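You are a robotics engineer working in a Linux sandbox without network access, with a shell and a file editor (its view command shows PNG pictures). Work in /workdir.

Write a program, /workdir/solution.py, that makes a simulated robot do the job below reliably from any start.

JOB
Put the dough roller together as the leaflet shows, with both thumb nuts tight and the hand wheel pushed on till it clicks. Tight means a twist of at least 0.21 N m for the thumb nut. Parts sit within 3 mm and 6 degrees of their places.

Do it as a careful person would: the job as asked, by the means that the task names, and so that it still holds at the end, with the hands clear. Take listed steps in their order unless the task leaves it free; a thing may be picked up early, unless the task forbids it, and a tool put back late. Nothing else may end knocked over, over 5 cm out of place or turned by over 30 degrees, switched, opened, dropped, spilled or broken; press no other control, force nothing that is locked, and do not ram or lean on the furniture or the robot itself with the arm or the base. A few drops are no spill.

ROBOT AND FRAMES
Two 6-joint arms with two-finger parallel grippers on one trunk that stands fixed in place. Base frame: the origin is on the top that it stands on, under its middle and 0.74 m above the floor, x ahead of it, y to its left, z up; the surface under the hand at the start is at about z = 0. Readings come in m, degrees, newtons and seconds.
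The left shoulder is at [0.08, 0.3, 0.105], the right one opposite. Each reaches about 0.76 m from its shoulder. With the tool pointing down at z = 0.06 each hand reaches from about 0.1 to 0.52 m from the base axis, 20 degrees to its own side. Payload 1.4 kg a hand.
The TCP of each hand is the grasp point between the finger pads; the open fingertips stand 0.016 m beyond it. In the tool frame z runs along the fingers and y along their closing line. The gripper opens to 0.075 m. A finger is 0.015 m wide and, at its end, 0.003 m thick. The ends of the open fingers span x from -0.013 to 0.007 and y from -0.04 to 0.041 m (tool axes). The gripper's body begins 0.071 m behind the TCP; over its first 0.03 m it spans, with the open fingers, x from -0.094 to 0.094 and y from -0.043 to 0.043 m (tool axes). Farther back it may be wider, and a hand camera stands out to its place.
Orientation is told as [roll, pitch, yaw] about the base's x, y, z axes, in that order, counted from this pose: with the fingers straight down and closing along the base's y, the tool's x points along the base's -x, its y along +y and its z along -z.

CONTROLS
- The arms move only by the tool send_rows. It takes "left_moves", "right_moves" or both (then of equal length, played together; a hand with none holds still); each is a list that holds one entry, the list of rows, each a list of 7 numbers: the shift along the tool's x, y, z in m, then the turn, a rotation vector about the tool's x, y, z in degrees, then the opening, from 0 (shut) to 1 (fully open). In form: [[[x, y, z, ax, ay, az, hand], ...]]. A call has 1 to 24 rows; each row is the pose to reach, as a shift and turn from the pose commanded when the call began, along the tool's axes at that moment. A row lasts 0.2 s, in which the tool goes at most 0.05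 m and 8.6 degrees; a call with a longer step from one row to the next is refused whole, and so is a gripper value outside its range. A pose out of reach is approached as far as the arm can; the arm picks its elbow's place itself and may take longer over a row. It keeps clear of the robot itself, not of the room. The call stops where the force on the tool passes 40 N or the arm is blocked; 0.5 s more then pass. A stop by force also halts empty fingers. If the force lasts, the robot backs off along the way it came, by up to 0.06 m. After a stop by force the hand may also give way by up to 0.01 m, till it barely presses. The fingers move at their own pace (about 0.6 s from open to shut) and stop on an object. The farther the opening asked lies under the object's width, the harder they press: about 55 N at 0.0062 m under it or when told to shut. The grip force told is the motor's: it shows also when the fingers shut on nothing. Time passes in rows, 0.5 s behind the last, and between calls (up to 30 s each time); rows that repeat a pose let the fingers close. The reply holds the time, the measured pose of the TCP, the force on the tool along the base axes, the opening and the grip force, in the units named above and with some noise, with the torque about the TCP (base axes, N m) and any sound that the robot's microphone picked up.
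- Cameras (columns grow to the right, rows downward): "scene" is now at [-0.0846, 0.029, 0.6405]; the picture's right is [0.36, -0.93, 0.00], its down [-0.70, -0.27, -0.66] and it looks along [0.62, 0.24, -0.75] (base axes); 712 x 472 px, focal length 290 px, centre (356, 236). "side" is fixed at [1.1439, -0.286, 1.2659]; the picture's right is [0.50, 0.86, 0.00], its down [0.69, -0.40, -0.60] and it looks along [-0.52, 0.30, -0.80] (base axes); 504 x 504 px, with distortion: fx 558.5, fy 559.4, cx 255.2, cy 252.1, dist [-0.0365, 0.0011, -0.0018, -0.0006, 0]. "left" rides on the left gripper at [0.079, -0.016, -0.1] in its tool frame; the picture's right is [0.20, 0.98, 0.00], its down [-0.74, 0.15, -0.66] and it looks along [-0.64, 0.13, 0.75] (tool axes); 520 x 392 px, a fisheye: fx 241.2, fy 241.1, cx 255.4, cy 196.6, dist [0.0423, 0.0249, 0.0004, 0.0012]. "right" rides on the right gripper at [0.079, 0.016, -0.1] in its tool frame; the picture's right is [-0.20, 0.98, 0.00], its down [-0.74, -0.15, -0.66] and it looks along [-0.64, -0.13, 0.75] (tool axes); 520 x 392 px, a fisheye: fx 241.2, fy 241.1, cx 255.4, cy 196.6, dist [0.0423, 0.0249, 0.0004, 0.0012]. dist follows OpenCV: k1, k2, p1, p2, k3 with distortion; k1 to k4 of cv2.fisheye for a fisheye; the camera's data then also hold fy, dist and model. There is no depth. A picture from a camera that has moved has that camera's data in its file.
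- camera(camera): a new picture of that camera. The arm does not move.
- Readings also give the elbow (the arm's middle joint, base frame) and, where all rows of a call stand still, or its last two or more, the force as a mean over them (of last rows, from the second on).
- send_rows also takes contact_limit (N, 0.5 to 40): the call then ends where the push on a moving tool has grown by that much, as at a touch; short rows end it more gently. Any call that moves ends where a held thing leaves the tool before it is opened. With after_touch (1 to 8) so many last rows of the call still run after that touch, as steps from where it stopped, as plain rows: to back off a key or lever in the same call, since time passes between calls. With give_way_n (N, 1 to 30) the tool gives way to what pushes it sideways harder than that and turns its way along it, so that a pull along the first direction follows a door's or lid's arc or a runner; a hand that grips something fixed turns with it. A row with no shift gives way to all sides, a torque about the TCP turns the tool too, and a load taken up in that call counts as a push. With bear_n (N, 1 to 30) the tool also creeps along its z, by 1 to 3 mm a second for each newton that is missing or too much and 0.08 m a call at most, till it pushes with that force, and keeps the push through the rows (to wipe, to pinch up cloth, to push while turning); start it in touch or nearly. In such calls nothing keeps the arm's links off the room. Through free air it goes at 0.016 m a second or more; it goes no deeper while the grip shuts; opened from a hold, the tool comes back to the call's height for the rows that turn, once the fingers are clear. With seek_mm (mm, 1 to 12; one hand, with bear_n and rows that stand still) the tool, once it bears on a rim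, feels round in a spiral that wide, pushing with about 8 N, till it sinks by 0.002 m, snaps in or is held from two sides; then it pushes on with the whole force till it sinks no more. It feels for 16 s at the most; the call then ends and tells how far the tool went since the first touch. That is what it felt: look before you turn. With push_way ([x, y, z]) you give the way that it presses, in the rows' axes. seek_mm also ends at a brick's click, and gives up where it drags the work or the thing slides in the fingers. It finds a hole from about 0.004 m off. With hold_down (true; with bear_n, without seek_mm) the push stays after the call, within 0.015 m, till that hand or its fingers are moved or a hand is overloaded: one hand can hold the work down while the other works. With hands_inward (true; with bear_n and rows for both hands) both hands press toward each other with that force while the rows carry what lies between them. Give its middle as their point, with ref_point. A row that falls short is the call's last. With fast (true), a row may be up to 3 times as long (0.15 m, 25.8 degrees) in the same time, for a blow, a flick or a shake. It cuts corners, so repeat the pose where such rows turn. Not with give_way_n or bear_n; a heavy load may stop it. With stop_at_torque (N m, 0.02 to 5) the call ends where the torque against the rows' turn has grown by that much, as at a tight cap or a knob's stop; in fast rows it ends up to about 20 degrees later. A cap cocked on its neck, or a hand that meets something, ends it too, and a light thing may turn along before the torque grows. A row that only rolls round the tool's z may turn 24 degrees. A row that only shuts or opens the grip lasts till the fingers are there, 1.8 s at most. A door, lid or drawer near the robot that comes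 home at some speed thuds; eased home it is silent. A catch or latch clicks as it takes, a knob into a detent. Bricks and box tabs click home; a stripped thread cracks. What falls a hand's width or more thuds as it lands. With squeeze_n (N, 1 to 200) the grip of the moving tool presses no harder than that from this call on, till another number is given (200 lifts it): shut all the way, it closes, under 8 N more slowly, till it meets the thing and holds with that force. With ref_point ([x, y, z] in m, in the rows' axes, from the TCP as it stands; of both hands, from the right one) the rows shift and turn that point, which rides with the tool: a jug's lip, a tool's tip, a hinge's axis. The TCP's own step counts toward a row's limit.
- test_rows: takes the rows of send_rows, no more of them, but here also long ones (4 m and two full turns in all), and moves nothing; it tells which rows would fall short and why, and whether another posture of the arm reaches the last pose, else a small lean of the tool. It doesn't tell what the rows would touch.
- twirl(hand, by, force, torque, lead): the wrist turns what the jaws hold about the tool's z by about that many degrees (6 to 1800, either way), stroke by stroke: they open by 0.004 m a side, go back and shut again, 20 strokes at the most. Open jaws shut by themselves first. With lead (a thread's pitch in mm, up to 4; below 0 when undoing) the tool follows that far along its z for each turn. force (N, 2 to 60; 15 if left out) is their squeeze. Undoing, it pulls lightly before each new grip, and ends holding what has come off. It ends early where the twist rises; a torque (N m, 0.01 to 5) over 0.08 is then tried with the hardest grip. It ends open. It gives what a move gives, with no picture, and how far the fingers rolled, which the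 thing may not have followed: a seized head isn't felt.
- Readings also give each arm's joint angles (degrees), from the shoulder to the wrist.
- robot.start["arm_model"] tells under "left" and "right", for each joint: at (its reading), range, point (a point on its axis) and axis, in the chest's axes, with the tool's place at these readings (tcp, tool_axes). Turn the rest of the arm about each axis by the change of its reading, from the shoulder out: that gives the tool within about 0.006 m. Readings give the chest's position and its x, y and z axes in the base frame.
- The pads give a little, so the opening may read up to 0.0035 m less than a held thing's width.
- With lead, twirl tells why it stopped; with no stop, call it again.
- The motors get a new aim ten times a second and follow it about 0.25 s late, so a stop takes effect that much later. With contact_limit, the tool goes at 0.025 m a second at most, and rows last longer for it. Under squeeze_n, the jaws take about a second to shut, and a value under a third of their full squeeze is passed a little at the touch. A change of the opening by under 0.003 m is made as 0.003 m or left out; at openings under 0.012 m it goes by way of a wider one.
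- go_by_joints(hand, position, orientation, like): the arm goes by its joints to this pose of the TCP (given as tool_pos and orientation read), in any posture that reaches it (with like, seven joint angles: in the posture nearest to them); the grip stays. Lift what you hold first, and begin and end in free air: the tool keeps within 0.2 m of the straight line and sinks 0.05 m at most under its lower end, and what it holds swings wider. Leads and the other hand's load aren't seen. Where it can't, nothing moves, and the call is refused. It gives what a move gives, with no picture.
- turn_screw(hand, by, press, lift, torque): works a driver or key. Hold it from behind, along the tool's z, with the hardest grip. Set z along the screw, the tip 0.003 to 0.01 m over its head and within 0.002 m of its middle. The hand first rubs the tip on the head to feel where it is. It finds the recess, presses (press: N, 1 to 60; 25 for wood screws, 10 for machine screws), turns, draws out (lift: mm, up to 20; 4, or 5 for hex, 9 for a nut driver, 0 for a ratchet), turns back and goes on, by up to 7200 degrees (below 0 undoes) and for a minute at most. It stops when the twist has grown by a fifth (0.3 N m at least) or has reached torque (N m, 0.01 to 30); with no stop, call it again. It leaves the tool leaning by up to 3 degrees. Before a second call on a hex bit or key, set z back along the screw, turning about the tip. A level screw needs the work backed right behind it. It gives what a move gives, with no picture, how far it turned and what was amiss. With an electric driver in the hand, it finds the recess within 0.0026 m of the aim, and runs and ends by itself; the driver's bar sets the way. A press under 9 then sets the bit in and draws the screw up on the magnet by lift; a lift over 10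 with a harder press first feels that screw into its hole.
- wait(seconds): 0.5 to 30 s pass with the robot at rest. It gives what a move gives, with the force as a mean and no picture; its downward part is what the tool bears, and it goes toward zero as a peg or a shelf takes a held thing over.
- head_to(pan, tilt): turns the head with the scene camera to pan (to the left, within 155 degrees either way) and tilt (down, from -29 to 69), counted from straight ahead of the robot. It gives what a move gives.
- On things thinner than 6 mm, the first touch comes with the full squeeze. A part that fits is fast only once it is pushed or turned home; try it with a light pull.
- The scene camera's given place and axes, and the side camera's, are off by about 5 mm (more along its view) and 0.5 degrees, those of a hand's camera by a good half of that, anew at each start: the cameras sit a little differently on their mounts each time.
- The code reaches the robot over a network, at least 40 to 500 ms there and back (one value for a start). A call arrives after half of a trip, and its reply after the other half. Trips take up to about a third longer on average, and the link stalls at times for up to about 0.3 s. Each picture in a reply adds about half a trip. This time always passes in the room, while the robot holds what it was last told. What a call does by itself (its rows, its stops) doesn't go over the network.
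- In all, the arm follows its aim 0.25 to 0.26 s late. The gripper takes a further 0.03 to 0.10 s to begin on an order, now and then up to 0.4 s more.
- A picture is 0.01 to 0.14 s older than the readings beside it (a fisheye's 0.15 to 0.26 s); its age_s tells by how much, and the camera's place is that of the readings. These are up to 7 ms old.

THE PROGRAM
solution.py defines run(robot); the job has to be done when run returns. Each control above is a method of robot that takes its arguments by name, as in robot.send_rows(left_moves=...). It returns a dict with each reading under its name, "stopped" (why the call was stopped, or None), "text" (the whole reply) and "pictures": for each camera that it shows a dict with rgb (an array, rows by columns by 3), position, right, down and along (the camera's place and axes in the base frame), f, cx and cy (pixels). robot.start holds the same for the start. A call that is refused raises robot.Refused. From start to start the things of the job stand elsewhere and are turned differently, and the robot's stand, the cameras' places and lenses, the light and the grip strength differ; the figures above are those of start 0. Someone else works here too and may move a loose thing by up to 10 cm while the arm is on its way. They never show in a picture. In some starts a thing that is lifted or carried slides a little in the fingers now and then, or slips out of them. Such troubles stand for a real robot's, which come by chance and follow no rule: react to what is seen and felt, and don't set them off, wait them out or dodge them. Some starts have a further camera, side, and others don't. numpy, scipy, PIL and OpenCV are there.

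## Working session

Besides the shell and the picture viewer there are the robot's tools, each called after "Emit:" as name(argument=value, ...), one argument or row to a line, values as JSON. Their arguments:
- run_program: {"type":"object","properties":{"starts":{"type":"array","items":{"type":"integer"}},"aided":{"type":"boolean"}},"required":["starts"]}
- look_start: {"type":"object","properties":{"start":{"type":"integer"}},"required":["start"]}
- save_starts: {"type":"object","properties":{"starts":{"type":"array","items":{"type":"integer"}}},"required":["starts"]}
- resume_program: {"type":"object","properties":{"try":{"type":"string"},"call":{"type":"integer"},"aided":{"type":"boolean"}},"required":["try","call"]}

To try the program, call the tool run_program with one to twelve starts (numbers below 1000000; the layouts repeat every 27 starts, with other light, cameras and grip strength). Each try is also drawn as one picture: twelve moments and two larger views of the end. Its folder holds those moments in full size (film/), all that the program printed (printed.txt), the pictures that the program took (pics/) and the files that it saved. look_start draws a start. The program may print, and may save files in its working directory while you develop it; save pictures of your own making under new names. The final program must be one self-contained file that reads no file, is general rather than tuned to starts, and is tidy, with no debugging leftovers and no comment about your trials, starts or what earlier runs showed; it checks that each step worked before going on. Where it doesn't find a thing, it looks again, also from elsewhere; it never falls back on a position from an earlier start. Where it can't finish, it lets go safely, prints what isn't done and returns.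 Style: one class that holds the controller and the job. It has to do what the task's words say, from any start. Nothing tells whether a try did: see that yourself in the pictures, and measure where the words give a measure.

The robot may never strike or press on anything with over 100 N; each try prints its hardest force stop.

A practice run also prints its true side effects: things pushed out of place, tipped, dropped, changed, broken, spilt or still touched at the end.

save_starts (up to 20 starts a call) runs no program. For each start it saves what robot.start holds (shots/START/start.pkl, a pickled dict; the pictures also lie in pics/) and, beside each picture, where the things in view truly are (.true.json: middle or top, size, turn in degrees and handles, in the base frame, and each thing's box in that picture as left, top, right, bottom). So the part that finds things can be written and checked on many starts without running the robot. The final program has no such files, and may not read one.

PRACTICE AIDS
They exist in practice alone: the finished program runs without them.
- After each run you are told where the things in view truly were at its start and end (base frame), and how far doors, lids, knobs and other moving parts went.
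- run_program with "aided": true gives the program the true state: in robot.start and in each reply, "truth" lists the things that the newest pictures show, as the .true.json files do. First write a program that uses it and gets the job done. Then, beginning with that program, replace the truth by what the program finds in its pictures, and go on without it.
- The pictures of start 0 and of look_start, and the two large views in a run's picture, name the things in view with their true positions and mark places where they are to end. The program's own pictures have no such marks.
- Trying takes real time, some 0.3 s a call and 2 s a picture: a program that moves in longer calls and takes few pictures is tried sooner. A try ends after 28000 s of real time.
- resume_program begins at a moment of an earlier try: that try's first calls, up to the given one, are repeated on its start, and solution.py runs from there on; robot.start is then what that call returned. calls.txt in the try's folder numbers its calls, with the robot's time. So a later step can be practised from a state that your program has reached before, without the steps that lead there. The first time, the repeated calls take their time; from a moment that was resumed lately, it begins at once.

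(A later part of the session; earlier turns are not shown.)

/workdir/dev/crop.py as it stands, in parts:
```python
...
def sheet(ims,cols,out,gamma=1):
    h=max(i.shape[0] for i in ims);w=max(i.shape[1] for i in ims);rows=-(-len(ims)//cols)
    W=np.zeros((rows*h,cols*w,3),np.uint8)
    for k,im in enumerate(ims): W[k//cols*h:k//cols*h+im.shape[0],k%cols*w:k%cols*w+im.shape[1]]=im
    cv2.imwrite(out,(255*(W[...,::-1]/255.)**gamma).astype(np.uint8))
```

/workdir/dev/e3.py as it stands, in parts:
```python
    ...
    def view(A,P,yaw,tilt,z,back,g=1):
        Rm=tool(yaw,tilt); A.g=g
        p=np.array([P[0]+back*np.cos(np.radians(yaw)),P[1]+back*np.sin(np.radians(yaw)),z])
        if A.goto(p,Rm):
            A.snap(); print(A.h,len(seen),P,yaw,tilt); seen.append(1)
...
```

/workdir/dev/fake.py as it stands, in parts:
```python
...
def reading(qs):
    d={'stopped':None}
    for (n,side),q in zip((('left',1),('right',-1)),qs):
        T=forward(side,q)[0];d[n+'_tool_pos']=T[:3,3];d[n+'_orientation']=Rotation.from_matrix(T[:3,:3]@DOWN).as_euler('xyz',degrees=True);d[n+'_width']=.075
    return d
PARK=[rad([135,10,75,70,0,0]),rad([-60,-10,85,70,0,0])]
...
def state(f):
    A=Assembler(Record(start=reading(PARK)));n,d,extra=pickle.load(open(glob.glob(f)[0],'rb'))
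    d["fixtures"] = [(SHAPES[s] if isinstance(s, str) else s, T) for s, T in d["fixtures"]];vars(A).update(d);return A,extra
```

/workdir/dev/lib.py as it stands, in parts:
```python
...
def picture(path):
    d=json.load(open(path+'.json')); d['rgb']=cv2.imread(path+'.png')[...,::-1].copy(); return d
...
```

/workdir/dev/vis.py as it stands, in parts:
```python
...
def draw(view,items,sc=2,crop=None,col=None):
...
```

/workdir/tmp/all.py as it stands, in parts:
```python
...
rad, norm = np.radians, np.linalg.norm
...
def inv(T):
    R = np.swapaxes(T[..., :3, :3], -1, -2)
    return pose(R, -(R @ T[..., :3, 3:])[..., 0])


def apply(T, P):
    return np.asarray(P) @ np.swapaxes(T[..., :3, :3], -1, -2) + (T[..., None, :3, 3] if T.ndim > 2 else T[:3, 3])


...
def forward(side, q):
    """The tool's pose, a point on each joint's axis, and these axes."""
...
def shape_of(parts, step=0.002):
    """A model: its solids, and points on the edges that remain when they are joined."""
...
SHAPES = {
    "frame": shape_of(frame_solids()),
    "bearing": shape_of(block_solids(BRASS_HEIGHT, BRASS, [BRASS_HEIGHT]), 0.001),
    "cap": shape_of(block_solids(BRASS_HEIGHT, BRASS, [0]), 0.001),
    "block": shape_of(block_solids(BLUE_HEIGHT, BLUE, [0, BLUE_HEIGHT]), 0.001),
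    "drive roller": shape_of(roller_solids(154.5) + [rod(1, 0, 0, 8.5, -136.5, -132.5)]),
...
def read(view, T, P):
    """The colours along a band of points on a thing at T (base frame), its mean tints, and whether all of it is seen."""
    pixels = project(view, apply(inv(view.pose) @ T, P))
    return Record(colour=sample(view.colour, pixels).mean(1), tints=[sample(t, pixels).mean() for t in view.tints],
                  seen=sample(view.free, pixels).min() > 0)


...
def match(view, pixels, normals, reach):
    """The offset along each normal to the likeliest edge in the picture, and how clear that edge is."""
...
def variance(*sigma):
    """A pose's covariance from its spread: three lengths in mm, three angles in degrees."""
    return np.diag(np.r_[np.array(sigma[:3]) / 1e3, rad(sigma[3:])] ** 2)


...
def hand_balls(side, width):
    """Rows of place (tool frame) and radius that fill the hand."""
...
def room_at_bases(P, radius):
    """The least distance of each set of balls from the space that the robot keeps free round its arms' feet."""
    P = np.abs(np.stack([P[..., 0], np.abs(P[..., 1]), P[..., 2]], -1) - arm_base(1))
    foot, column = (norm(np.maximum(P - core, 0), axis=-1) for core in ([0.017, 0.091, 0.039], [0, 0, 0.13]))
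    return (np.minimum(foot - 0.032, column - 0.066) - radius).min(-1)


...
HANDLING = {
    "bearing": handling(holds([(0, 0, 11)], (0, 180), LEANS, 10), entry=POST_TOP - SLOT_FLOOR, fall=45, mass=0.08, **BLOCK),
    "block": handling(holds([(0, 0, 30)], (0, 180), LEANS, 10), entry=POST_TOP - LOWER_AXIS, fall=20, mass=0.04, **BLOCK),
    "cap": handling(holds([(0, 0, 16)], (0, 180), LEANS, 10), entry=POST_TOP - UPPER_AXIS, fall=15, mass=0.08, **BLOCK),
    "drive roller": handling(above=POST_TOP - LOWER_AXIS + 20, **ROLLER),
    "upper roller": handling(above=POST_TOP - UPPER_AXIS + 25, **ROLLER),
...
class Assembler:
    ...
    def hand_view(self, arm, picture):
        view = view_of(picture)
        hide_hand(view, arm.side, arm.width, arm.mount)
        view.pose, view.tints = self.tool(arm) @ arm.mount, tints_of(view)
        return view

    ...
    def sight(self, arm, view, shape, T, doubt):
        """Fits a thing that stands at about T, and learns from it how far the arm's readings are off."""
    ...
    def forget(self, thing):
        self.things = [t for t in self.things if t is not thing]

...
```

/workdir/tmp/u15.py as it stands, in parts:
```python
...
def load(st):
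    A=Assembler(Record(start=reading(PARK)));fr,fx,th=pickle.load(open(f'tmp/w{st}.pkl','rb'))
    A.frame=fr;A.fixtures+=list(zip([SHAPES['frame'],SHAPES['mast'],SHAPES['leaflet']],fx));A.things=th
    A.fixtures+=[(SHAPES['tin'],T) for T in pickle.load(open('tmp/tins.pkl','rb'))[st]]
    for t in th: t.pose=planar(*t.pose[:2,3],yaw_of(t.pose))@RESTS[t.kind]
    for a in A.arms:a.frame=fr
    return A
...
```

```bash
cd /workdir && head -c 2500 runs/026_start0/printed.txt; cat > tmp/a3.py <<'E'
exec(open('dev/fake.py').read())
A=Assembler(Record(start=reading(PARK)))
for q,w in (([-25,-17,140,71,-22,53],.047),([-118,-9,130,67,48,-90],.025),([-68,-35,139,65,48,-43],.025),([-3,-66,140,75,6,32],.025),([-117,-8,124,81,22,-82],.012),([-73,52,58,47,-44,63],.047)):
    q=rad(q);T,pts,_=forward(1,q);h=hand_balls(1,w);P=apply(T,h[:,:3])
    d=room_at_bases(P[:,None],h[:,3:]);k=d.argmin();m=norm(P[:,:2],axis=1)-h[:,3];j=m.argmin()
    print('bases %.0f'%(d[k]*1e3),h[k]*1e3,(P[k]*1e3).round(),'mast axis %.0f'%(m[j]*1e3),h[j]*1e3,(P[j]*1e3).round())
E
python3 tmp/a3.py; cat tmp/p9.py | head -40
```

```text
left hand would fall short: row 20, 21, 22, 23, 24 (row 20: the arm would meet the robot's body; short by 0.004 m and 0.0 degrees; no clear posture reaches the last pose from here; it does with the tool turned by [-1.0, 11.0, -10.0] degrees about the base axes)
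left hand would fall short: row 1 (row 1: joint 4 at its end (1 is at the shoulder); short by 0.21 m and 56.0 degrees; another posture of the arm reaches the last pose)
left hand would fall short: row 10, 11, 12, 13, 14, 15, 16, 17, 18, 19, 20, 21, 22, 23, 24 (row 10: the arm would meet the robot's body; short by 0.005 m and 0.0 degrees; no clear posture reaches the last pose from here)
every row is in reach
every row is in reach
every row is in reach
286.1057357788086
bases -4 [  5.  -25.5  13.5   2. ] [106. 228.  44.] mast axis 208 [-82.  -35.5 -60.   12. ] [149. 162. 127.]
bases 72 [ -4.   23.5 -46.   11. ] [ 35. 120. 112.] mast axis 44 [-80.  -29.  -85.5  14.5] [ 24.  54. 187.]
bases -7 [  89.  -18. -112.   20.] [ 60. 221. 120.] mast axis 188 [ -44.    0. -145.   30.] [126. 178. 234.]
bases -23 [  2. -38. -76.   5.] [ 92. 300. 166.] mast axis 286 [-80.  -29.  -85.5  14.5] [151. 260. 209.]
bases 26 [ 5.   8.  13.5  2. ] [ 17. 165.  70.] mast axis 61 [-89. -38. -76.   5.] [ 18.  63. 163.]
bases -1 [ -5.7688 -25.5     13.5      2.    ] [ 110. -236.   23.] mast axis 230 [-35.8 -35.5 -60.   12. ] [ 130. -204.   93.]
exec(open('dev/fake.py').read())
from scipy.optimize import least_squares
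B,OK=pickle.load(open('tmp/probe2.pkl','rb'))
def prep(B):
    P=np.array([apply(T,hand_balls(1,o)[:,:3])-arm_base(s) for s,o,T in B]);return P
hb=hand_balls(1,.03);R=hb[:,3];P=prep(B);Q=prep(OK);own=np.array([s==1 for s,_,_ in B])
def caps(P,p): return np.sqrt(P[...,0]**2+np.maximum(np.abs(P[...,1])-p[0],0)**2+(P[...,2]-p[1])**2)-p[2]
def rbox(P,p): return norm(np.maximum(np.abs(P)-p[:3],0),axis=-1)+np.minimum((np.abs(P)-p[:3]).max(-1),0)-p[3]
def col(P,p): return np.hypot(norm(P[...,:2],axis=-1),np.maximum(P[...,2]-p[0],0))-p[1]
def sph(P,p): return norm(P-[0,0,p[0]],axis=-1)-p[1]
for name,f,x0 in (('caps+col',lambda P,p:[caps(P,p[:3]),col(P,p[3:])],[.07,.01,.05,.1,.06]),('box+col',lambda P,p:[rbox(P,p[:4]),col(P,p[4:])],[.03,.1,.04,.02,.1,.06]),('box+sph',lambda P,p:[rbox(P,p[:4]),sph(P,p[4:])],[.03,.1,.04,.02,.1,.06])):
    g=lambda P,p:(np.array(f(P,p))-R).min(2)
    r=least_squares(lambda p:np.r_[g(P,p).min(0),np.minimum(g(Q,p).min(0),0)],x0,loss='soft_l1',f_scale=.002)
    e=g(P,r.x);print(name,(r.x*1e3).round(1),np.bincount(e.argmin(0)))
    for k in (0,1):
        for o in (0,1):
            m=(e.argmin(0)==k)&(own==o)
            if m.any():print('  ',k,o,m.sum(),np.percentile(e.min(0)[m]*1e3,[2,10,25,50,75,90,98]).round(1))
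    print('   ok',np.percentile(g(Q,r.x).min(0)*1e3,[1,3,10,25]).round(1))
d=rbox(P,r.x[:4])-R;k=d.argmin(1);C=P[np.arange(len(P)),k]*1e3;m=e.argmin(0)==0
im=np.full((500,1300,3),255,np.uint8)
for c,kk in zip(C[m],k[m]):
    colr=(0,0,255) if hb[kk,2]>.012 else (0,160,0) if hb[kk,2]>-.01 else (255,0,0)
    if abs(c[1])<100: cv2.circle(im,(int(abs(c[0])*4)+10,490-int(c[2]*4)),2,colr,-1)
    if abs(c[0])<30: cv2.circle(im,(int(abs(c[1])*4)+250,490-int(c[2]*4)),2,colr,-1)
    if c[2]<45: cv2.circle(im,(int(abs(c[0])*4)+900,490-int(abs(c[1])*3.5)),2,colr,-1)
cv2.imwrite('tmp/m.png',im)
```

```bash
cd /workdir
cp -r src tmp/src_027; grep -c camera runs/027_start4/calls.txt; ls runs/027_start4/pics/*.png | wc -l; ls runs/027_start4/pics/*.png | xargs -n1 basename | head -40 | tr '\n' ' '; grep camera runs/027_start4/calls.txt | head -20 | cut -d' ' -f1 | tr '\n' ' '; cat runs/027_start4/pics/$(ls runs/027_start4/pics | grep left.json | head -3 | tail -1); du -sh runs; df -h /workdir | tail -1
```

```text
290
294
000_left.png 000_right.png 000_scene.png 000_side.png 013_scene.png 019_scene.png 025_left.png 037_left.png 039_left.png 043_left.png 047_left.png 049_left.png 052_left.png 058_left.png 062_left.png 071_left.png 073_left.png 077_left.png 082_left.png 085_left.png 088_left.png 093_left.png 096_left.png 1000_left.png 1003_left.png 1005_left.png 1009_left.png 1013_left.png 1017_left.png 1022_left.png 1025_left.png 1027_left.png 1031_left.png 1035_left.png 1037_left.png 1042_left.png 1045_left.png 1048_left.png 1052_left.png 1056_left.png 9 13 17 26 28 31 34 36 38 43 46 53 55 58 62 65 67 72 74 82 {"position": [0.2919, 0.2857, 0.2644], "right": [-0.2053, 0.9778, -0.0421], "down": [0.4702, 0.1363, 0.872], "along": [0.8584, 0.1592, -0.4878], "f": 241.2, "cx": 255.4, "cy": 196.6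, "fy": 241.1, "dist": [0.0423, 0.0249, 0.0004, 0.0012], "model": "fisheye", "age_s": 0.244}1.4G	runs
/dev/vda        252G  3.1G   79G   4% /xargs: basename: terminated by signal 13
```

```bash
cd /workdir && cat > dev/set027.py <<'E'
import re
def looks(run):
    "list of Records: call, path, arm name, error before, error after, state file, held kind/grip, width, what, q"
    d=f'/workdir/runs/{run}/';pics=sorted([f for f in glob.glob(d+'pics/*.png') if '/000_' not in f],key=lambda f:int(f.split('/')[-1].split('_')[0]))
    calls=[int(l.split()[0]) for l in open(d+'calls.txt') if 'camera' in l];P=dict(zip(calls,pics));D=pickle.load(open(d+'data.pkl','rb'))
    S=sorted((int(f.split('/')[-1][1:5]),os.path.getmtime(f),'screw' in f or 'push' in f,f) for f in glob.glob(d+'s[0-9]*.pkl'));S.sort(key=lambda s:(s[0],s[2]));err={'left':np.zeros(8),'right':np.zeros(8)};out=[]
    for l in open(d+'log.txt'):
        m=re.match(r'\s*(\d+)\s+sight (\w+) ([a-z ]+) q ([\d.]+) n (\d+) (.*) err \[(.*)\] \[(.*)\]',l)
        if not m: continue
        n,name=int(m[1]),m[2];after=np.r_[rad(np.array(m[7].split(),float)),np.array(m[8].split(),float)/1e3]
        if n in P:
            sf=[s[3] for s in S if s[0]<n]
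            if sf:
                prev=[r for r in D if r[0]<n][-1];nxt=([r for r in D if r[0]>n]+[prev])[0]
                held=prev[2];grip=nxt[3] if nxt[2] else prev[3]
                w=.048 if 'screw' in sf[-1] or 'tighten' in sf[-1] else .022 if 'push' in sf[-1] else .075
                if m[3]!='frame': w=min(HANDLING[m[3]].width+.016,.075)
                if held: w=HANDLING[held].width-.0005
                out.append(Record(run=run,call=n,path=P[n][:-4],name=name,before=err[name],after=after,state=sf[-1],held=held,grip=grip,width=w,what=m[3],q=float(m[4]),n=int(m[5]),ok='None' not in m[6],posture=prev[5]))
        err[name]=after
    return out
def setup(L,after=False):
    A,_=state(L.state);arm=A.arms[L.name=='right'];arm.q,arm.width,arm.error=L.posture,L.width,(L.after if after else L.before).copy()
    if L.held and not arm.held: arm.held=Record(kind=L.held)
    if not L.held and arm.held: A.forget(arm.held);arm.held=None
    if L.held: arm.held.grip=L.grip
    return A,arm,A.hand_view(arm,picture(L.path))
E
cat > tmp/a4.py <<'E'
exec(open('dev/fake.py').read());exec(open('dev/set027.py').read())
def built(A): return shape_of([Record(**vars(s)|{'mid':s.mid+(inv(A.frame)@T)[:3,3]}) for sh,T in A.fixtures[:1]+[(SHAPES[t.kind],t.pose) for t in A.fitted] for s in sh.solids+sh.cuts])
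ims=[]
for run,n in (('027_start4',749),('027_start13',322),('027_start25',767),('027_start15',730)):
    L=[l for l in looks(run) if l.call==n][0];A,arm,view=setup(L);t=time.time();B=built(A);t1=time.time()
    T=A.sight(arm,view,B,A.frame,variance(.5,.5,.3,.05,.05,.1));print(t1-t,time.time()-t1,T is not None)
    ims.append(draw(view,[(B,inv(view.pose)@(A.frame if T is None else T))],2))
sheet(ims,2,'tmp/m.jpg')
E
python3 tmp/a4.py
```

```text
0.0596156120300293 0.18776679039001465 False
0.04495501518249512 0.09829163551330566 False
0.05425882339477539 0.16994428634643555 False
0.0508730411529541 0.15300226211547852 False
```

View /workdir/tmp/m.jpg

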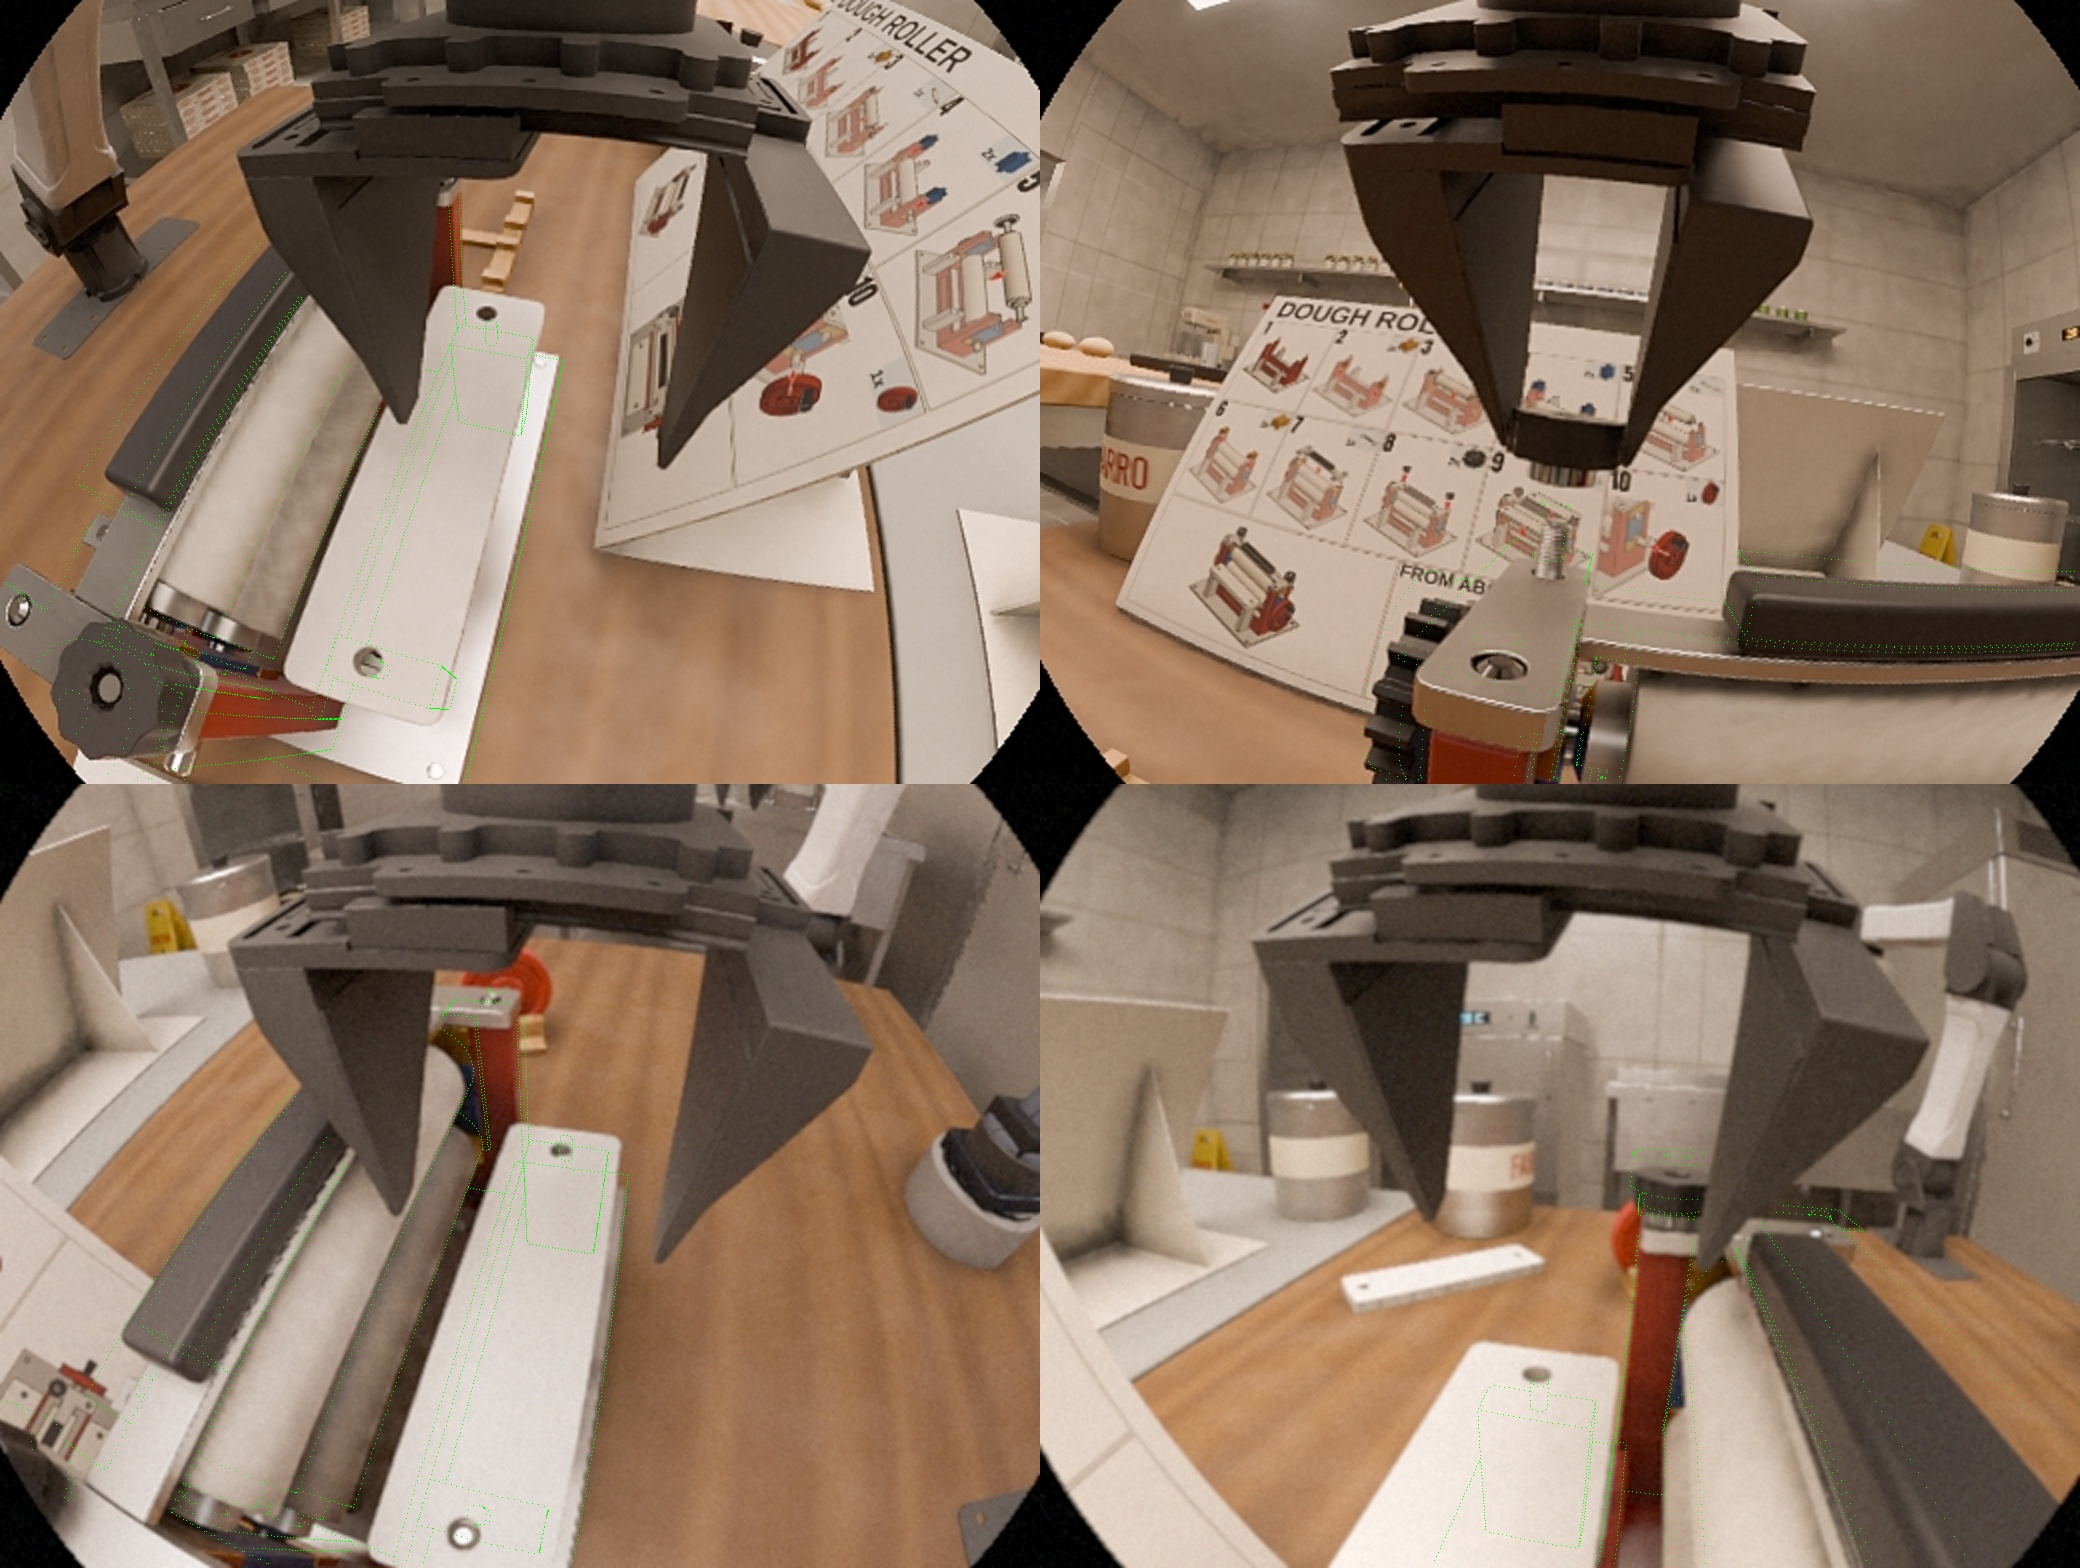

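```bash
cd /workdir && wc -l src/* && cat src/a_geom.py src/b_shape.py src/c_models.py
```

```text
  136 src/a_geom.py
  134 src/b_shape.py
   80 src/c_models.py
  289 src/d_vision.py
  114 src/e_hand.py
  287 src/f_control.py
  202 src/g_job.py
  390 src/h_work.py
 1632 total
"""Puts the dough roller together as its leaflet shows.

Every part is found by fitting its edge model to a picture. The hand's camera sees the held
part and the frame together, so a part is lined up by sight and then let down by feel.
Lengths are in metres and angles in radians, except in the models, which are in millimetres.
"""
from contextlib import suppress
from itertools import product
from types import SimpleNamespace as Record

import cv2
import numpy as np
from scipy.spatial.transform import Rotation

rad, norm = np.radians, np.linalg.norm
X, Y, Z = AXES = np.eye(3)
DOWN = np.diag([-1.0, 1.0, -1.0])


# ---------------------------------------------------------------- poses

def unit(v):
    return v / (norm(v, axis=-1, keepdims=True) + 1e-12)


def rot(vector):
    return Rotation.from_rotvec(np.array(vector, float)).as_matrix()


def rotvec(R):
    return Rotation.from_matrix(np.array(R, float)).as_rotvec()


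def pose(R=AXES, p=(0, 0, 0)):
    T = np.zeros(np.broadcast_shapes(np.shape(R)[:-2], np.shape(p)[:-1]) + (4, 4))
    T[..., :3, :3], T[..., :3, 3], T[..., 3, 3] = R, p, 1
    return T


def shift(p):
    return pose(AXES, p)


def planar(x, y, yaw, z=0.0):
    return pose(rot(np.multiply.outer(yaw, Z)), np.stack(np.broadcast_arrays(x, y, z), -1))


def inv(T):
    R = np.swapaxes(T[..., :3, :3], -1, -2)
    return pose(R, -(R @ T[..., :3, 3:])[..., 0])


def apply(T, P):
    return np.asarray(P) @ np.swapaxes(T[..., :3, :3], -1, -2) + (T[..., None, :3, 3] if T.ndim > 2 else T[:3, 3])


def twist(d):
    return pose(rot(d[3:]), d[:3])


def gap(A, B):
    """The shift and turn from pose A to pose B, along the outer axes."""
    return np.concatenate([B[..., :3, 3] - A[..., :3, 3],
                           rotvec(B[..., :3, :3] @ np.swapaxes(A[..., :3, :3], -1, -2))], -1)


def between(A, B, count):
    d = np.outer(np.arange(1, count + 1) / count, gap(A, B))
    return pose(rot(d[:, 3:]) @ A[:3, :3], A[:3, 3] + d[:, :3])


def yaw_of(T):
    return np.arctan2(T[..., 1, 0] - T[..., 0, 1], T[..., 0, 0] + T[..., 1, 1])


def wrap(angle, period=2 * np.pi):
    return (angle + period / 2) % period - period / 2


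# ---------------------------------------------------------------- the arm's kinematics
# Joints: heading, shoulder, elbow, wrist pitch, wrist yaw, roll. `side` is 1 on the left, -1 on the right.

UPPER, FORE, CRANK, WRIST = 0.264, np.hypot(0.245, 0.06), np.arctan2(0.06, 0.245), 0.074
SHOULDER = np.array([0.02, 0.105])
TOOL = np.array([0.044, 0.0, 0.1663])
LOW, HIGH = rad([-148, -88, 17, -88, -88, -118]), rad([148, 118, 175, 88, 88, 118])


def arm_base(side):
    return np.array([0.06, 0.3 * side, 0.0])


def forward(side, q):
    """The tool's pose, a point on each joint's axis, and these axes."""
    q = np.asarray(q, float)
    zero = 0 * q[..., 0]
    out = np.stack([np.cos(q[..., 0]), np.sin(q[..., 0]), zero], -1)
    across = np.cross(Z, out)
    pitch = np.cumsum(q[..., 1:4], -1)[..., None]
    points = [arm_base(side) + 0 * out, arm_base(side) + SHOULDER[0] * out + SHOULDER[1] * Z]
    for length, angle in zip((UPPER, FORE, WRIST), np.moveaxis(pitch, -2, 0) - np.reshape([0, CRANK, 0], (3,) + (1,) * q.ndim)):
        link = np.sin(angle) * out + np.cos(angle) * Z
        points.append(points[-1] + length * link)
    hinge = np.cross(link, across)
    yaw, roll = q[..., 4:5], q[..., 5:6]
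    z = np.cos(yaw) * link + np.sin(yaw) * across
    x = np.sin(roll) * np.cross(hinge, z) - np.cos(roll) * hinge
    R = np.stack([x, np.cross(z, x), z], -1)
    return (pose(R, points[-1] + R @ TOOL), np.stack(points + points[-1:], -2),
            np.stack([Z + 0 * out, across, across, across, hinge, z], -2))


def jacobian(side, q, point=None):
    T, points, axes = forward(side, q)
    return np.vstack([np.cross(axes, (T[:3, 3] if point is None else point) - points).T, axes.T])


def inverse(side, T):
    """Joint angles for tool poses; NaN beyond the arm's length."""
    x, z = T[..., :3, 0], T[..., :3, 2]
    w = T[..., :3, 3] - T[..., :3, :3] @ TOOL - arm_base(side)
    heading = np.arctan2(w[..., 1], w[..., 0])
    out = unit(w * [1, 1, 0])
    across = np.cross(Z, out)
    pitch = np.pi - np.arctan2((z * out).sum(-1), -z[..., 2])
    hinge = -np.cos(pitch)[..., None] * out + np.sin(pitch)[..., None] * Z
    roll = np.arctan2((x * np.cross(hinge, z)).sum(-1), -(x * hinge).sum(-1))
    r = (w * out).sum(-1) - SHOULDER[0] - WRIST * np.sin(pitch)
    h = w[..., 2] - SHOULDER[1] - WRIST * np.cos(pitch)
    cos = (r * r + h * h - UPPER ** 2 - FORE ** 2) / (2 * UPPER * FORE)
    bend = np.arccos(np.where(np.abs(cos) <= 1, cos, np.nan))
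    shoulder = np.arctan2(r, h) - np.arctan2(FORE * np.sin(bend), UPPER + FORE * np.cos(bend))
    return np.stack([heading, shoulder, bend + CRANK, wrap(pitch - shoulder - bend - CRANK),
                     np.arcsin(np.clip((z * across).sum(-1), -1, 1)), roll], -1)


# ---------------------------------------------------------------- solids and their edges

PLAIN, WHITE, RED, BLUE, BLACK, BRASS = range(6)


def box(x0, x1, y0, y1, z0, z1, tint=PLAIN, fillet=0.0, weight=1.0):
    a, b = np.array([x0, y0, z0]) / 1e3, np.array([x1, y1, z1]) / 1e3
    return Record(mid=(a + b) / 2, half=np.abs(b - a) / 2, axis=None, tint=tint, fillet=fillet / 1e3,
                  weight=weight, cut=False)


def rod(axis, u, v, radius, low, high, tint=PLAIN, weight=1.0, cut=False):
    """A cylinder along a coordinate axis; u and v are its other two coordinates."""
    return Record(mid=np.insert([u / 1e3, v / 1e3], axis, (low + high) / 2e3),
                  half=np.insert([radius / 1e3] * 2, axis, abs(high - low) / 2e3),
                  axis=axis, tint=tint, fillet=0.0, weight=weight, cut=cut)


def clearance(solid, P):
    """Signed distance of points from a solid."""
    d = [np.abs(P[..., k] - solid.mid[k]) for k in range(3)]
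    if solid.axis is None:
        d = np.array([a - half for a, half in zip(d, solid.half)])
    else:
        k, i, j = solid.axis, (solid.axis + 1) % 3, (solid.axis + 2) % 3
        d = np.array([d[k] - solid.half[k], np.hypot(d[i], d[j]) - solid.half[i]])
    return norm(np.maximum(d, 0), axis=0) + np.minimum(d.max(0), 0)


def distance(shape, P):
    d = np.min([clearance(s, P) for s in shape.solids], 0)
    for s in shape.cuts:
        d = np.maximum(d, -clearance(s, P))
    return d


def edge_samples(solid, step):
    """Rows of place, tangent, the two faces' normals, rounding radius, flank (of a rod) and weight."""
    mid, half, fillet, rows = solid.mid, solid.half, solid.fillet, []

    def spread(length):
        count = max(2, round(length / step))
        return (2 * np.arange(count)[:, None] + 1) / count - 1

    def add(P, tangent, first, second, radius, flank):
        rows.append(np.hstack([np.broadcast_to(a, (len(P), np.shape(a)[-1]))
                               for a in (P, tangent, first, second, [radius, flank, solid.weight])]))

    for k in range(3) if solid.axis is None else [solid.axis]:
        e, u, v = np.roll(AXES, -k, 0)
        along = mid + spread(2 * half[k]) * (half[k] - fillet) * e
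        for a in (-1, 1):
            if solid.axis is None:
                for b in (-1, 1):
                    add(along + (a * u + b * v) * (half - fillet), e, a * u, b * v, fillet, 0)
                continue
            radius = half @ u
            angle = np.pi * spread(max(2 * np.pi * radius, 10 * step))
            out = np.cos(angle) * u + np.sin(angle) * v
            add(mid + a * half * e + radius * out, np.cross(e, out), a * e, -out if solid.cut else out, 0, 0)
            if not solid.cut:
                add(along, e, u, v, radius, a)
    return np.vstack(rows)


def shape_of(parts, step=0.002):
    """A model: its solids, and points on the edges that remain when they are joined."""
    shape = Record(solids=[s for s in parts if not s.cut], cuts=[s for s in parts if s.cut], step=step, outlines={})
    rows = np.vstack([edge_samples(s, step) for s in parts if s.weight])
    first, second, radius, flank = rows[:, 6:9], rows[:, 9:12], rows[:, 12:13], rows[:, 13]
    corner = rows[:, :3] + radius * (first + second)
    filled = [distance(shape, corner + 1.5e-4 * (a * first + b * second)) < 0 for a, b in product((-1, 1), repeat=2)]
    rows = rows[(flank != 0) | filled[0] & (np.sum(filled, 0) % 2 == 1)]
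    shape.P, shape.tangent, shape.first, shape.second = (rows[:, k:k + 3] for k in (0, 3, 6, 9))
    shape.radius, shape.flank, shape.weight = rows[:, 12:].T
    shape.mid = np.array([s.mid for s in shape.solids])
    shape.half = np.array([s.half - 0.4 * s.fillet - 1e-4 for s in shape.solids])
    shape.round = np.array([(np.arange(3) != s.axis) & (s.axis is not None) for s in shape.solids])
    shape.tint = np.array([s.tint for s in shape.solids])
    low, high = (shape.mid - shape.half).min(0), (shape.mid + shape.half).max(0)
    shape.centre, shape.extent = (low + high) / 2, (high - low) / 2
    return shape


def ray_hits(shape, eye, rays):
    """How far along each ray (in its own length) it enters each solid; inf where it misses."""
    start, rays = eye - shape.mid, np.where(np.abs(rays) < 1e-9, 1e-9, rays)
    near, far = -np.inf, np.inf
    for k in range(3):
        middle, width = -start[:, k] / rays[:, k:k + 1], shape.half[:, k] / np.abs(rays[:, k:k + 1])
        near, far = np.maximum(near, middle - width), np.minimum(far, middle + width)
    rods = shape.round.any(1)
    if rods.any():
        plane, start = shape.round[rods], start[rods]
        a, b = rays ** 2 @ plane.T, rays @ (start * plane).T
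        square = b * b - a * ((start ** 2 * plane).sum(1) - (shape.half[rods] * plane).max(1) ** 2)
        root = np.sqrt(np.maximum(square, 0))
        near[:, rods] = np.where(square > 0, np.maximum(near[:, rods], (-b - root) / a), np.inf)
        far[:, rods] = np.minimum(far[:, rods], (root - b) / a)
    return np.where((near < far) & (far > 0), near, np.inf)


def seen_edges(shape, eye):
    """The edge points that the shape itself doesn't hide: index, place, outward direction."""
    sight = shape.P - eye
    faces = (shape.first * sight).sum(1) < 0, (shape.second * sight).sum(1) < 0
    out, ridge = unit(np.cross(shape.tangent, sight)), unit(shape.first + shape.second)
    out *= np.where(shape.flank != 0, shape.flank, np.sign((out * ridge).sum(1) + 1e-12))[:, None]
    rim = (faces[0] != faces[1]) | (shape.flank != 0)
    square = sight - shape.tangent * (sight * shape.tangent).sum(1, keepdims=True)
    near = np.minimum(shape.radius / norm(square, axis=1), 1)[:, None]
    P = shape.P + shape.radius[:, None] * np.where(rim[:, None], np.sqrt(1 - near ** 2) * out - near * unit(square), ridge)
    index = np.flatnonzero(faces[0] | rim)
    rays = P[index] - eye
    index = index[ray_hits(shape, eye, rays).min(1) > 1 - 6e-4 / norm(rays, axis=1)]
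    return index, P[index], out[index]


def outline(shape, eye, count=80):
    """Points where a coloured solid ends, seen from about there: place, outward direction, tint."""
    direction, level = np.round(4 * unit(eye - shape.centre)), round(2 * np.log2(norm(eye - shape.centre)))
    key = (*direction, level)
    if key not in shape.outlines:
        eye = shape.centre + unit(direction + 0.01) * 2 ** (level / 2)
        index, P, out = seen_edges(shape, eye)
        hits = [ray_hits(shape, eye, P + way * 0.002 * out - eye) for way in (-1, 1)]
        inner, outer = (np.where(np.isfinite(h.min(1)), shape.tint[h.argmin(1)], PLAIN) for h in hits)
        share = norm(np.cross(shape.tangent[index], unit(P - eye)), axis=1) * (inner != PLAIN) * (inner != outer)
        share = share / np.sqrt(np.bincount(inner, share)[inner] + 1e-9)
        pick = np.searchsorted(np.cumsum(share), (np.arange(count) + 0.5) / count * share.sum())
        shape.outlines[key] = np.column_stack([P, out, inner])[pick] if len(P) else np.zeros((count, 7))
    return shape.outlines[key]


# ---------------------------------------------------------------- the things, in millimetres
# Each is modelled as it sits in the roller: x away from the robot, y along the rollers to the gears, z up.

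CHEEK, STUD, PLATE_X, PLATE_Y = 116.0, 28.3, 68.0, 80.5
SLOT_FLOOR, POST_TOP, STUD_TOP, PIN_TOP, REST_TOP, REST_PIN_TOP = 49.9, 138.1, 161.4, 147.4, 77.8, 89.1
BRASS_HEIGHT, BLUE_HEIGHT, NUT_SEAT = 20.0, 48.0, 146.2


def frame_solids():
    solids = [box(-104, 104, -140, 140, 2, 6.2, WHITE)]
    for s in (-1, 1):
        solids += [box(-39.6, 39.6, s * 108.1, s * 123.9, 6.2, SLOT_FLOOR, RED, 0.9),
                   box(s * 34.6, s * 39.9, -108.1, 108.1, 6.2, 39.3, RED, 0.5),
                   rod(2, STUD, s * CHEEK, 3.9, POST_TOP, STUD_TOP), rod(2, -STUD, s * CHEEK, 3.6, POST_TOP, PIN_TOP, weight=0.3)]
        for r in (-1, 1):
            solids += [box(r * 15.7, r * 39.6, s * 108.1, s * 123.9, SLOT_FLOOR, POST_TOP, RED, 0.9),
                       box(r * 48.4, r * 88.5, s * 72.8, s * 88.4, 6.2, REST_TOP, PLAIN, 0.6),
                       rod(2, r * PLATE_X, s * PLATE_Y, 3, REST_TOP, REST_PIN_TOP)]
    return solids


def block_solids(height, tint, grooves):
    return ([box(-14.4, 14.4, -8.8, 8.8, 0, height, tint, 0.3)]
            + [box(-20.4, 20.4, s * 8.8, s * 12.7, 0, height, tint, 0.3) for s in (-1, 1)]
            + [rod(1, 0, z, 6.5, -12.7, 12.7, cut=True) for z in grooves])


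def roller_solids(stub):
    return [rod(1, 0, 0, 22.2, -90.1, 90.1, WHITE), rod(1, 0, 0, 13, -98.3, 98.3), rod(1, 0, 0, 5.9, -stub, 133.5),
            rod(1, 0, 0, 25.5, 133.5, 141.7, BLACK, 0.05)]


def bridge_solids():
    solids = [box(-11.2, 11.2, -104, 104, 7, 8, WHITE), box(-10.7, 10.7, -69.5, 69.5, 8, 21.9, BLACK, 0.7)]
    for s in (-1, 1):
        solids += [box(-40.4, 40.4, s * 104, s * 128.3, 7, 8, WHITE), box(-40.4, 40.4, s * 104, s * 128.3, 0, 6.5, weight=0)]
        solids += [rod(2, r * STUD, s * CHEEK, 4.4, 7, 8, cut=True) for r in (-1, 1)]
    return solids


SHAPES = {
    "frame": shape_of(frame_solids()),
    "bearing": shape_of(block_solids(BRASS_HEIGHT, BRASS, [BRASS_HEIGHT]), 0.001),
    "cap": shape_of(block_solids(BRASS_HEIGHT, BRASS, [0]), 0.001),
    "block": shape_of(block_solids(BLUE_HEIGHT, BLUE, [0, BLUE_HEIGHT]), 0.001),
    "drive roller": shape_of(roller_solids(154.5) + [rod(1, 0, 0, 8.5, -136.5, -132.5)]),
    "upper roller": shape_of(roller_solids(134.5)),
    "bridge": shape_of(bridge_solids(), 0.0015),
    "nut": shape_of([rod(2, 0, 0, 15.7, 6.7, 18, BLACK, 0.4), rod(2, 0, 0, 10.3, 0, 6.7, weight=0.3),
                     rod(2, 0, 0, 4.6, 0, 18, cut=True)], 0.001),
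    "plate": shape_of([box(-27.5, 27.5, -95.7, 95.7, 0, 12, WHITE, 0.3)]
                      + [rod(2, 0, s * PLATE_Y, 4.5, 0, 12, cut=True) for s in (-1, 1)], 0.0015),
    "wheel": shape_of([rod(1, 0, 0, 42, -8, 8, RED), rod(1, 0, 0, 16, -9, 9, RED), rod(1, 0, 0, 7.3, -9, 9, cut=True),
                       rod(1, 0, 33.5, 8, -37, -8, BLACK, 0.3)] + [rod(1, 0, 0, 33.9, s * 7, s * 8, cut=True) for s in (-1, 1)], 0.0015),
    "tin": shape_of([rod(2, 0, 0, 66, 0, 164, weight=0.5), rod(2, 0, 0, 67.5, 155, 164), rod(2, 0, 0, 66.4, 48, 108),
                     rod(2, 0, 0, 12, 164, 178)], 0.005),
    "mast": shape_of([rod(2, 0, 0, 45, 0, 650)], 0.05),
    "leaflet": shape_of([box(0, 3, -212, 212, 0, 303, WHITE)], 0.006),
}

# How each thing stands at the start, above its place on the table.
RESTS = {kind: np.eye(4) for kind in SHAPES} | {
    "drive roller": shift(0.034 * Z), "upper roller": shift(0.034 * Z), "wheel": shift(0.052 * Z),
    "leaflet": pose(rot(rad(30) * Y))}

# The turn about the upright after which a thing looks the same, or within which it is sought.
PERIODS = {"nut": 0.1, "bearing": np.pi, "cap": np.pi, "block": np.pi, "plate": np.pi, "bridge": np.pi,
           "frame": np.pi, "leaflet": np.pi}

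# The left hand's camera in the tool frame, and its fingers' outlines from their inner faces. The right is mirrored.
MOUNT = pose(Rotation.from_matrix([[0.20282, -0.73845, -0.64308], [0.97922, 0.15315, 0.13296],
                                   [0.0003, -0.65669, 0.75416]]).as_matrix(), [0.07905, -0.0161, -0.1001])
FINGERS = np.array([
    [[5.6, 24.3, -68.0], [7.1, 22.7, -49.3], [7.1, 7.1, -12.4], [7.3, 2.5, 12.9],
     [-4.0, 0.3, 15.3], [-19.7, 0.5, -2.1], [-45.7, 2.0, -33.2], [-80.0, 2.0, -68.0]],
    [[6.6, -25.0, -61.5], [6.8, -24.9, -54.4], [6.6, -7.4, -12.3], [7.1, -2.8, 11.7],
     [-3.0, 0.2, 14.4], [-20.8, -0.3, -2.9], [-51.7, -1.9, -46.6], [-80.0, -2.0, -68.0]]]) / 1e3
FULL_OPENING = 0.075
```

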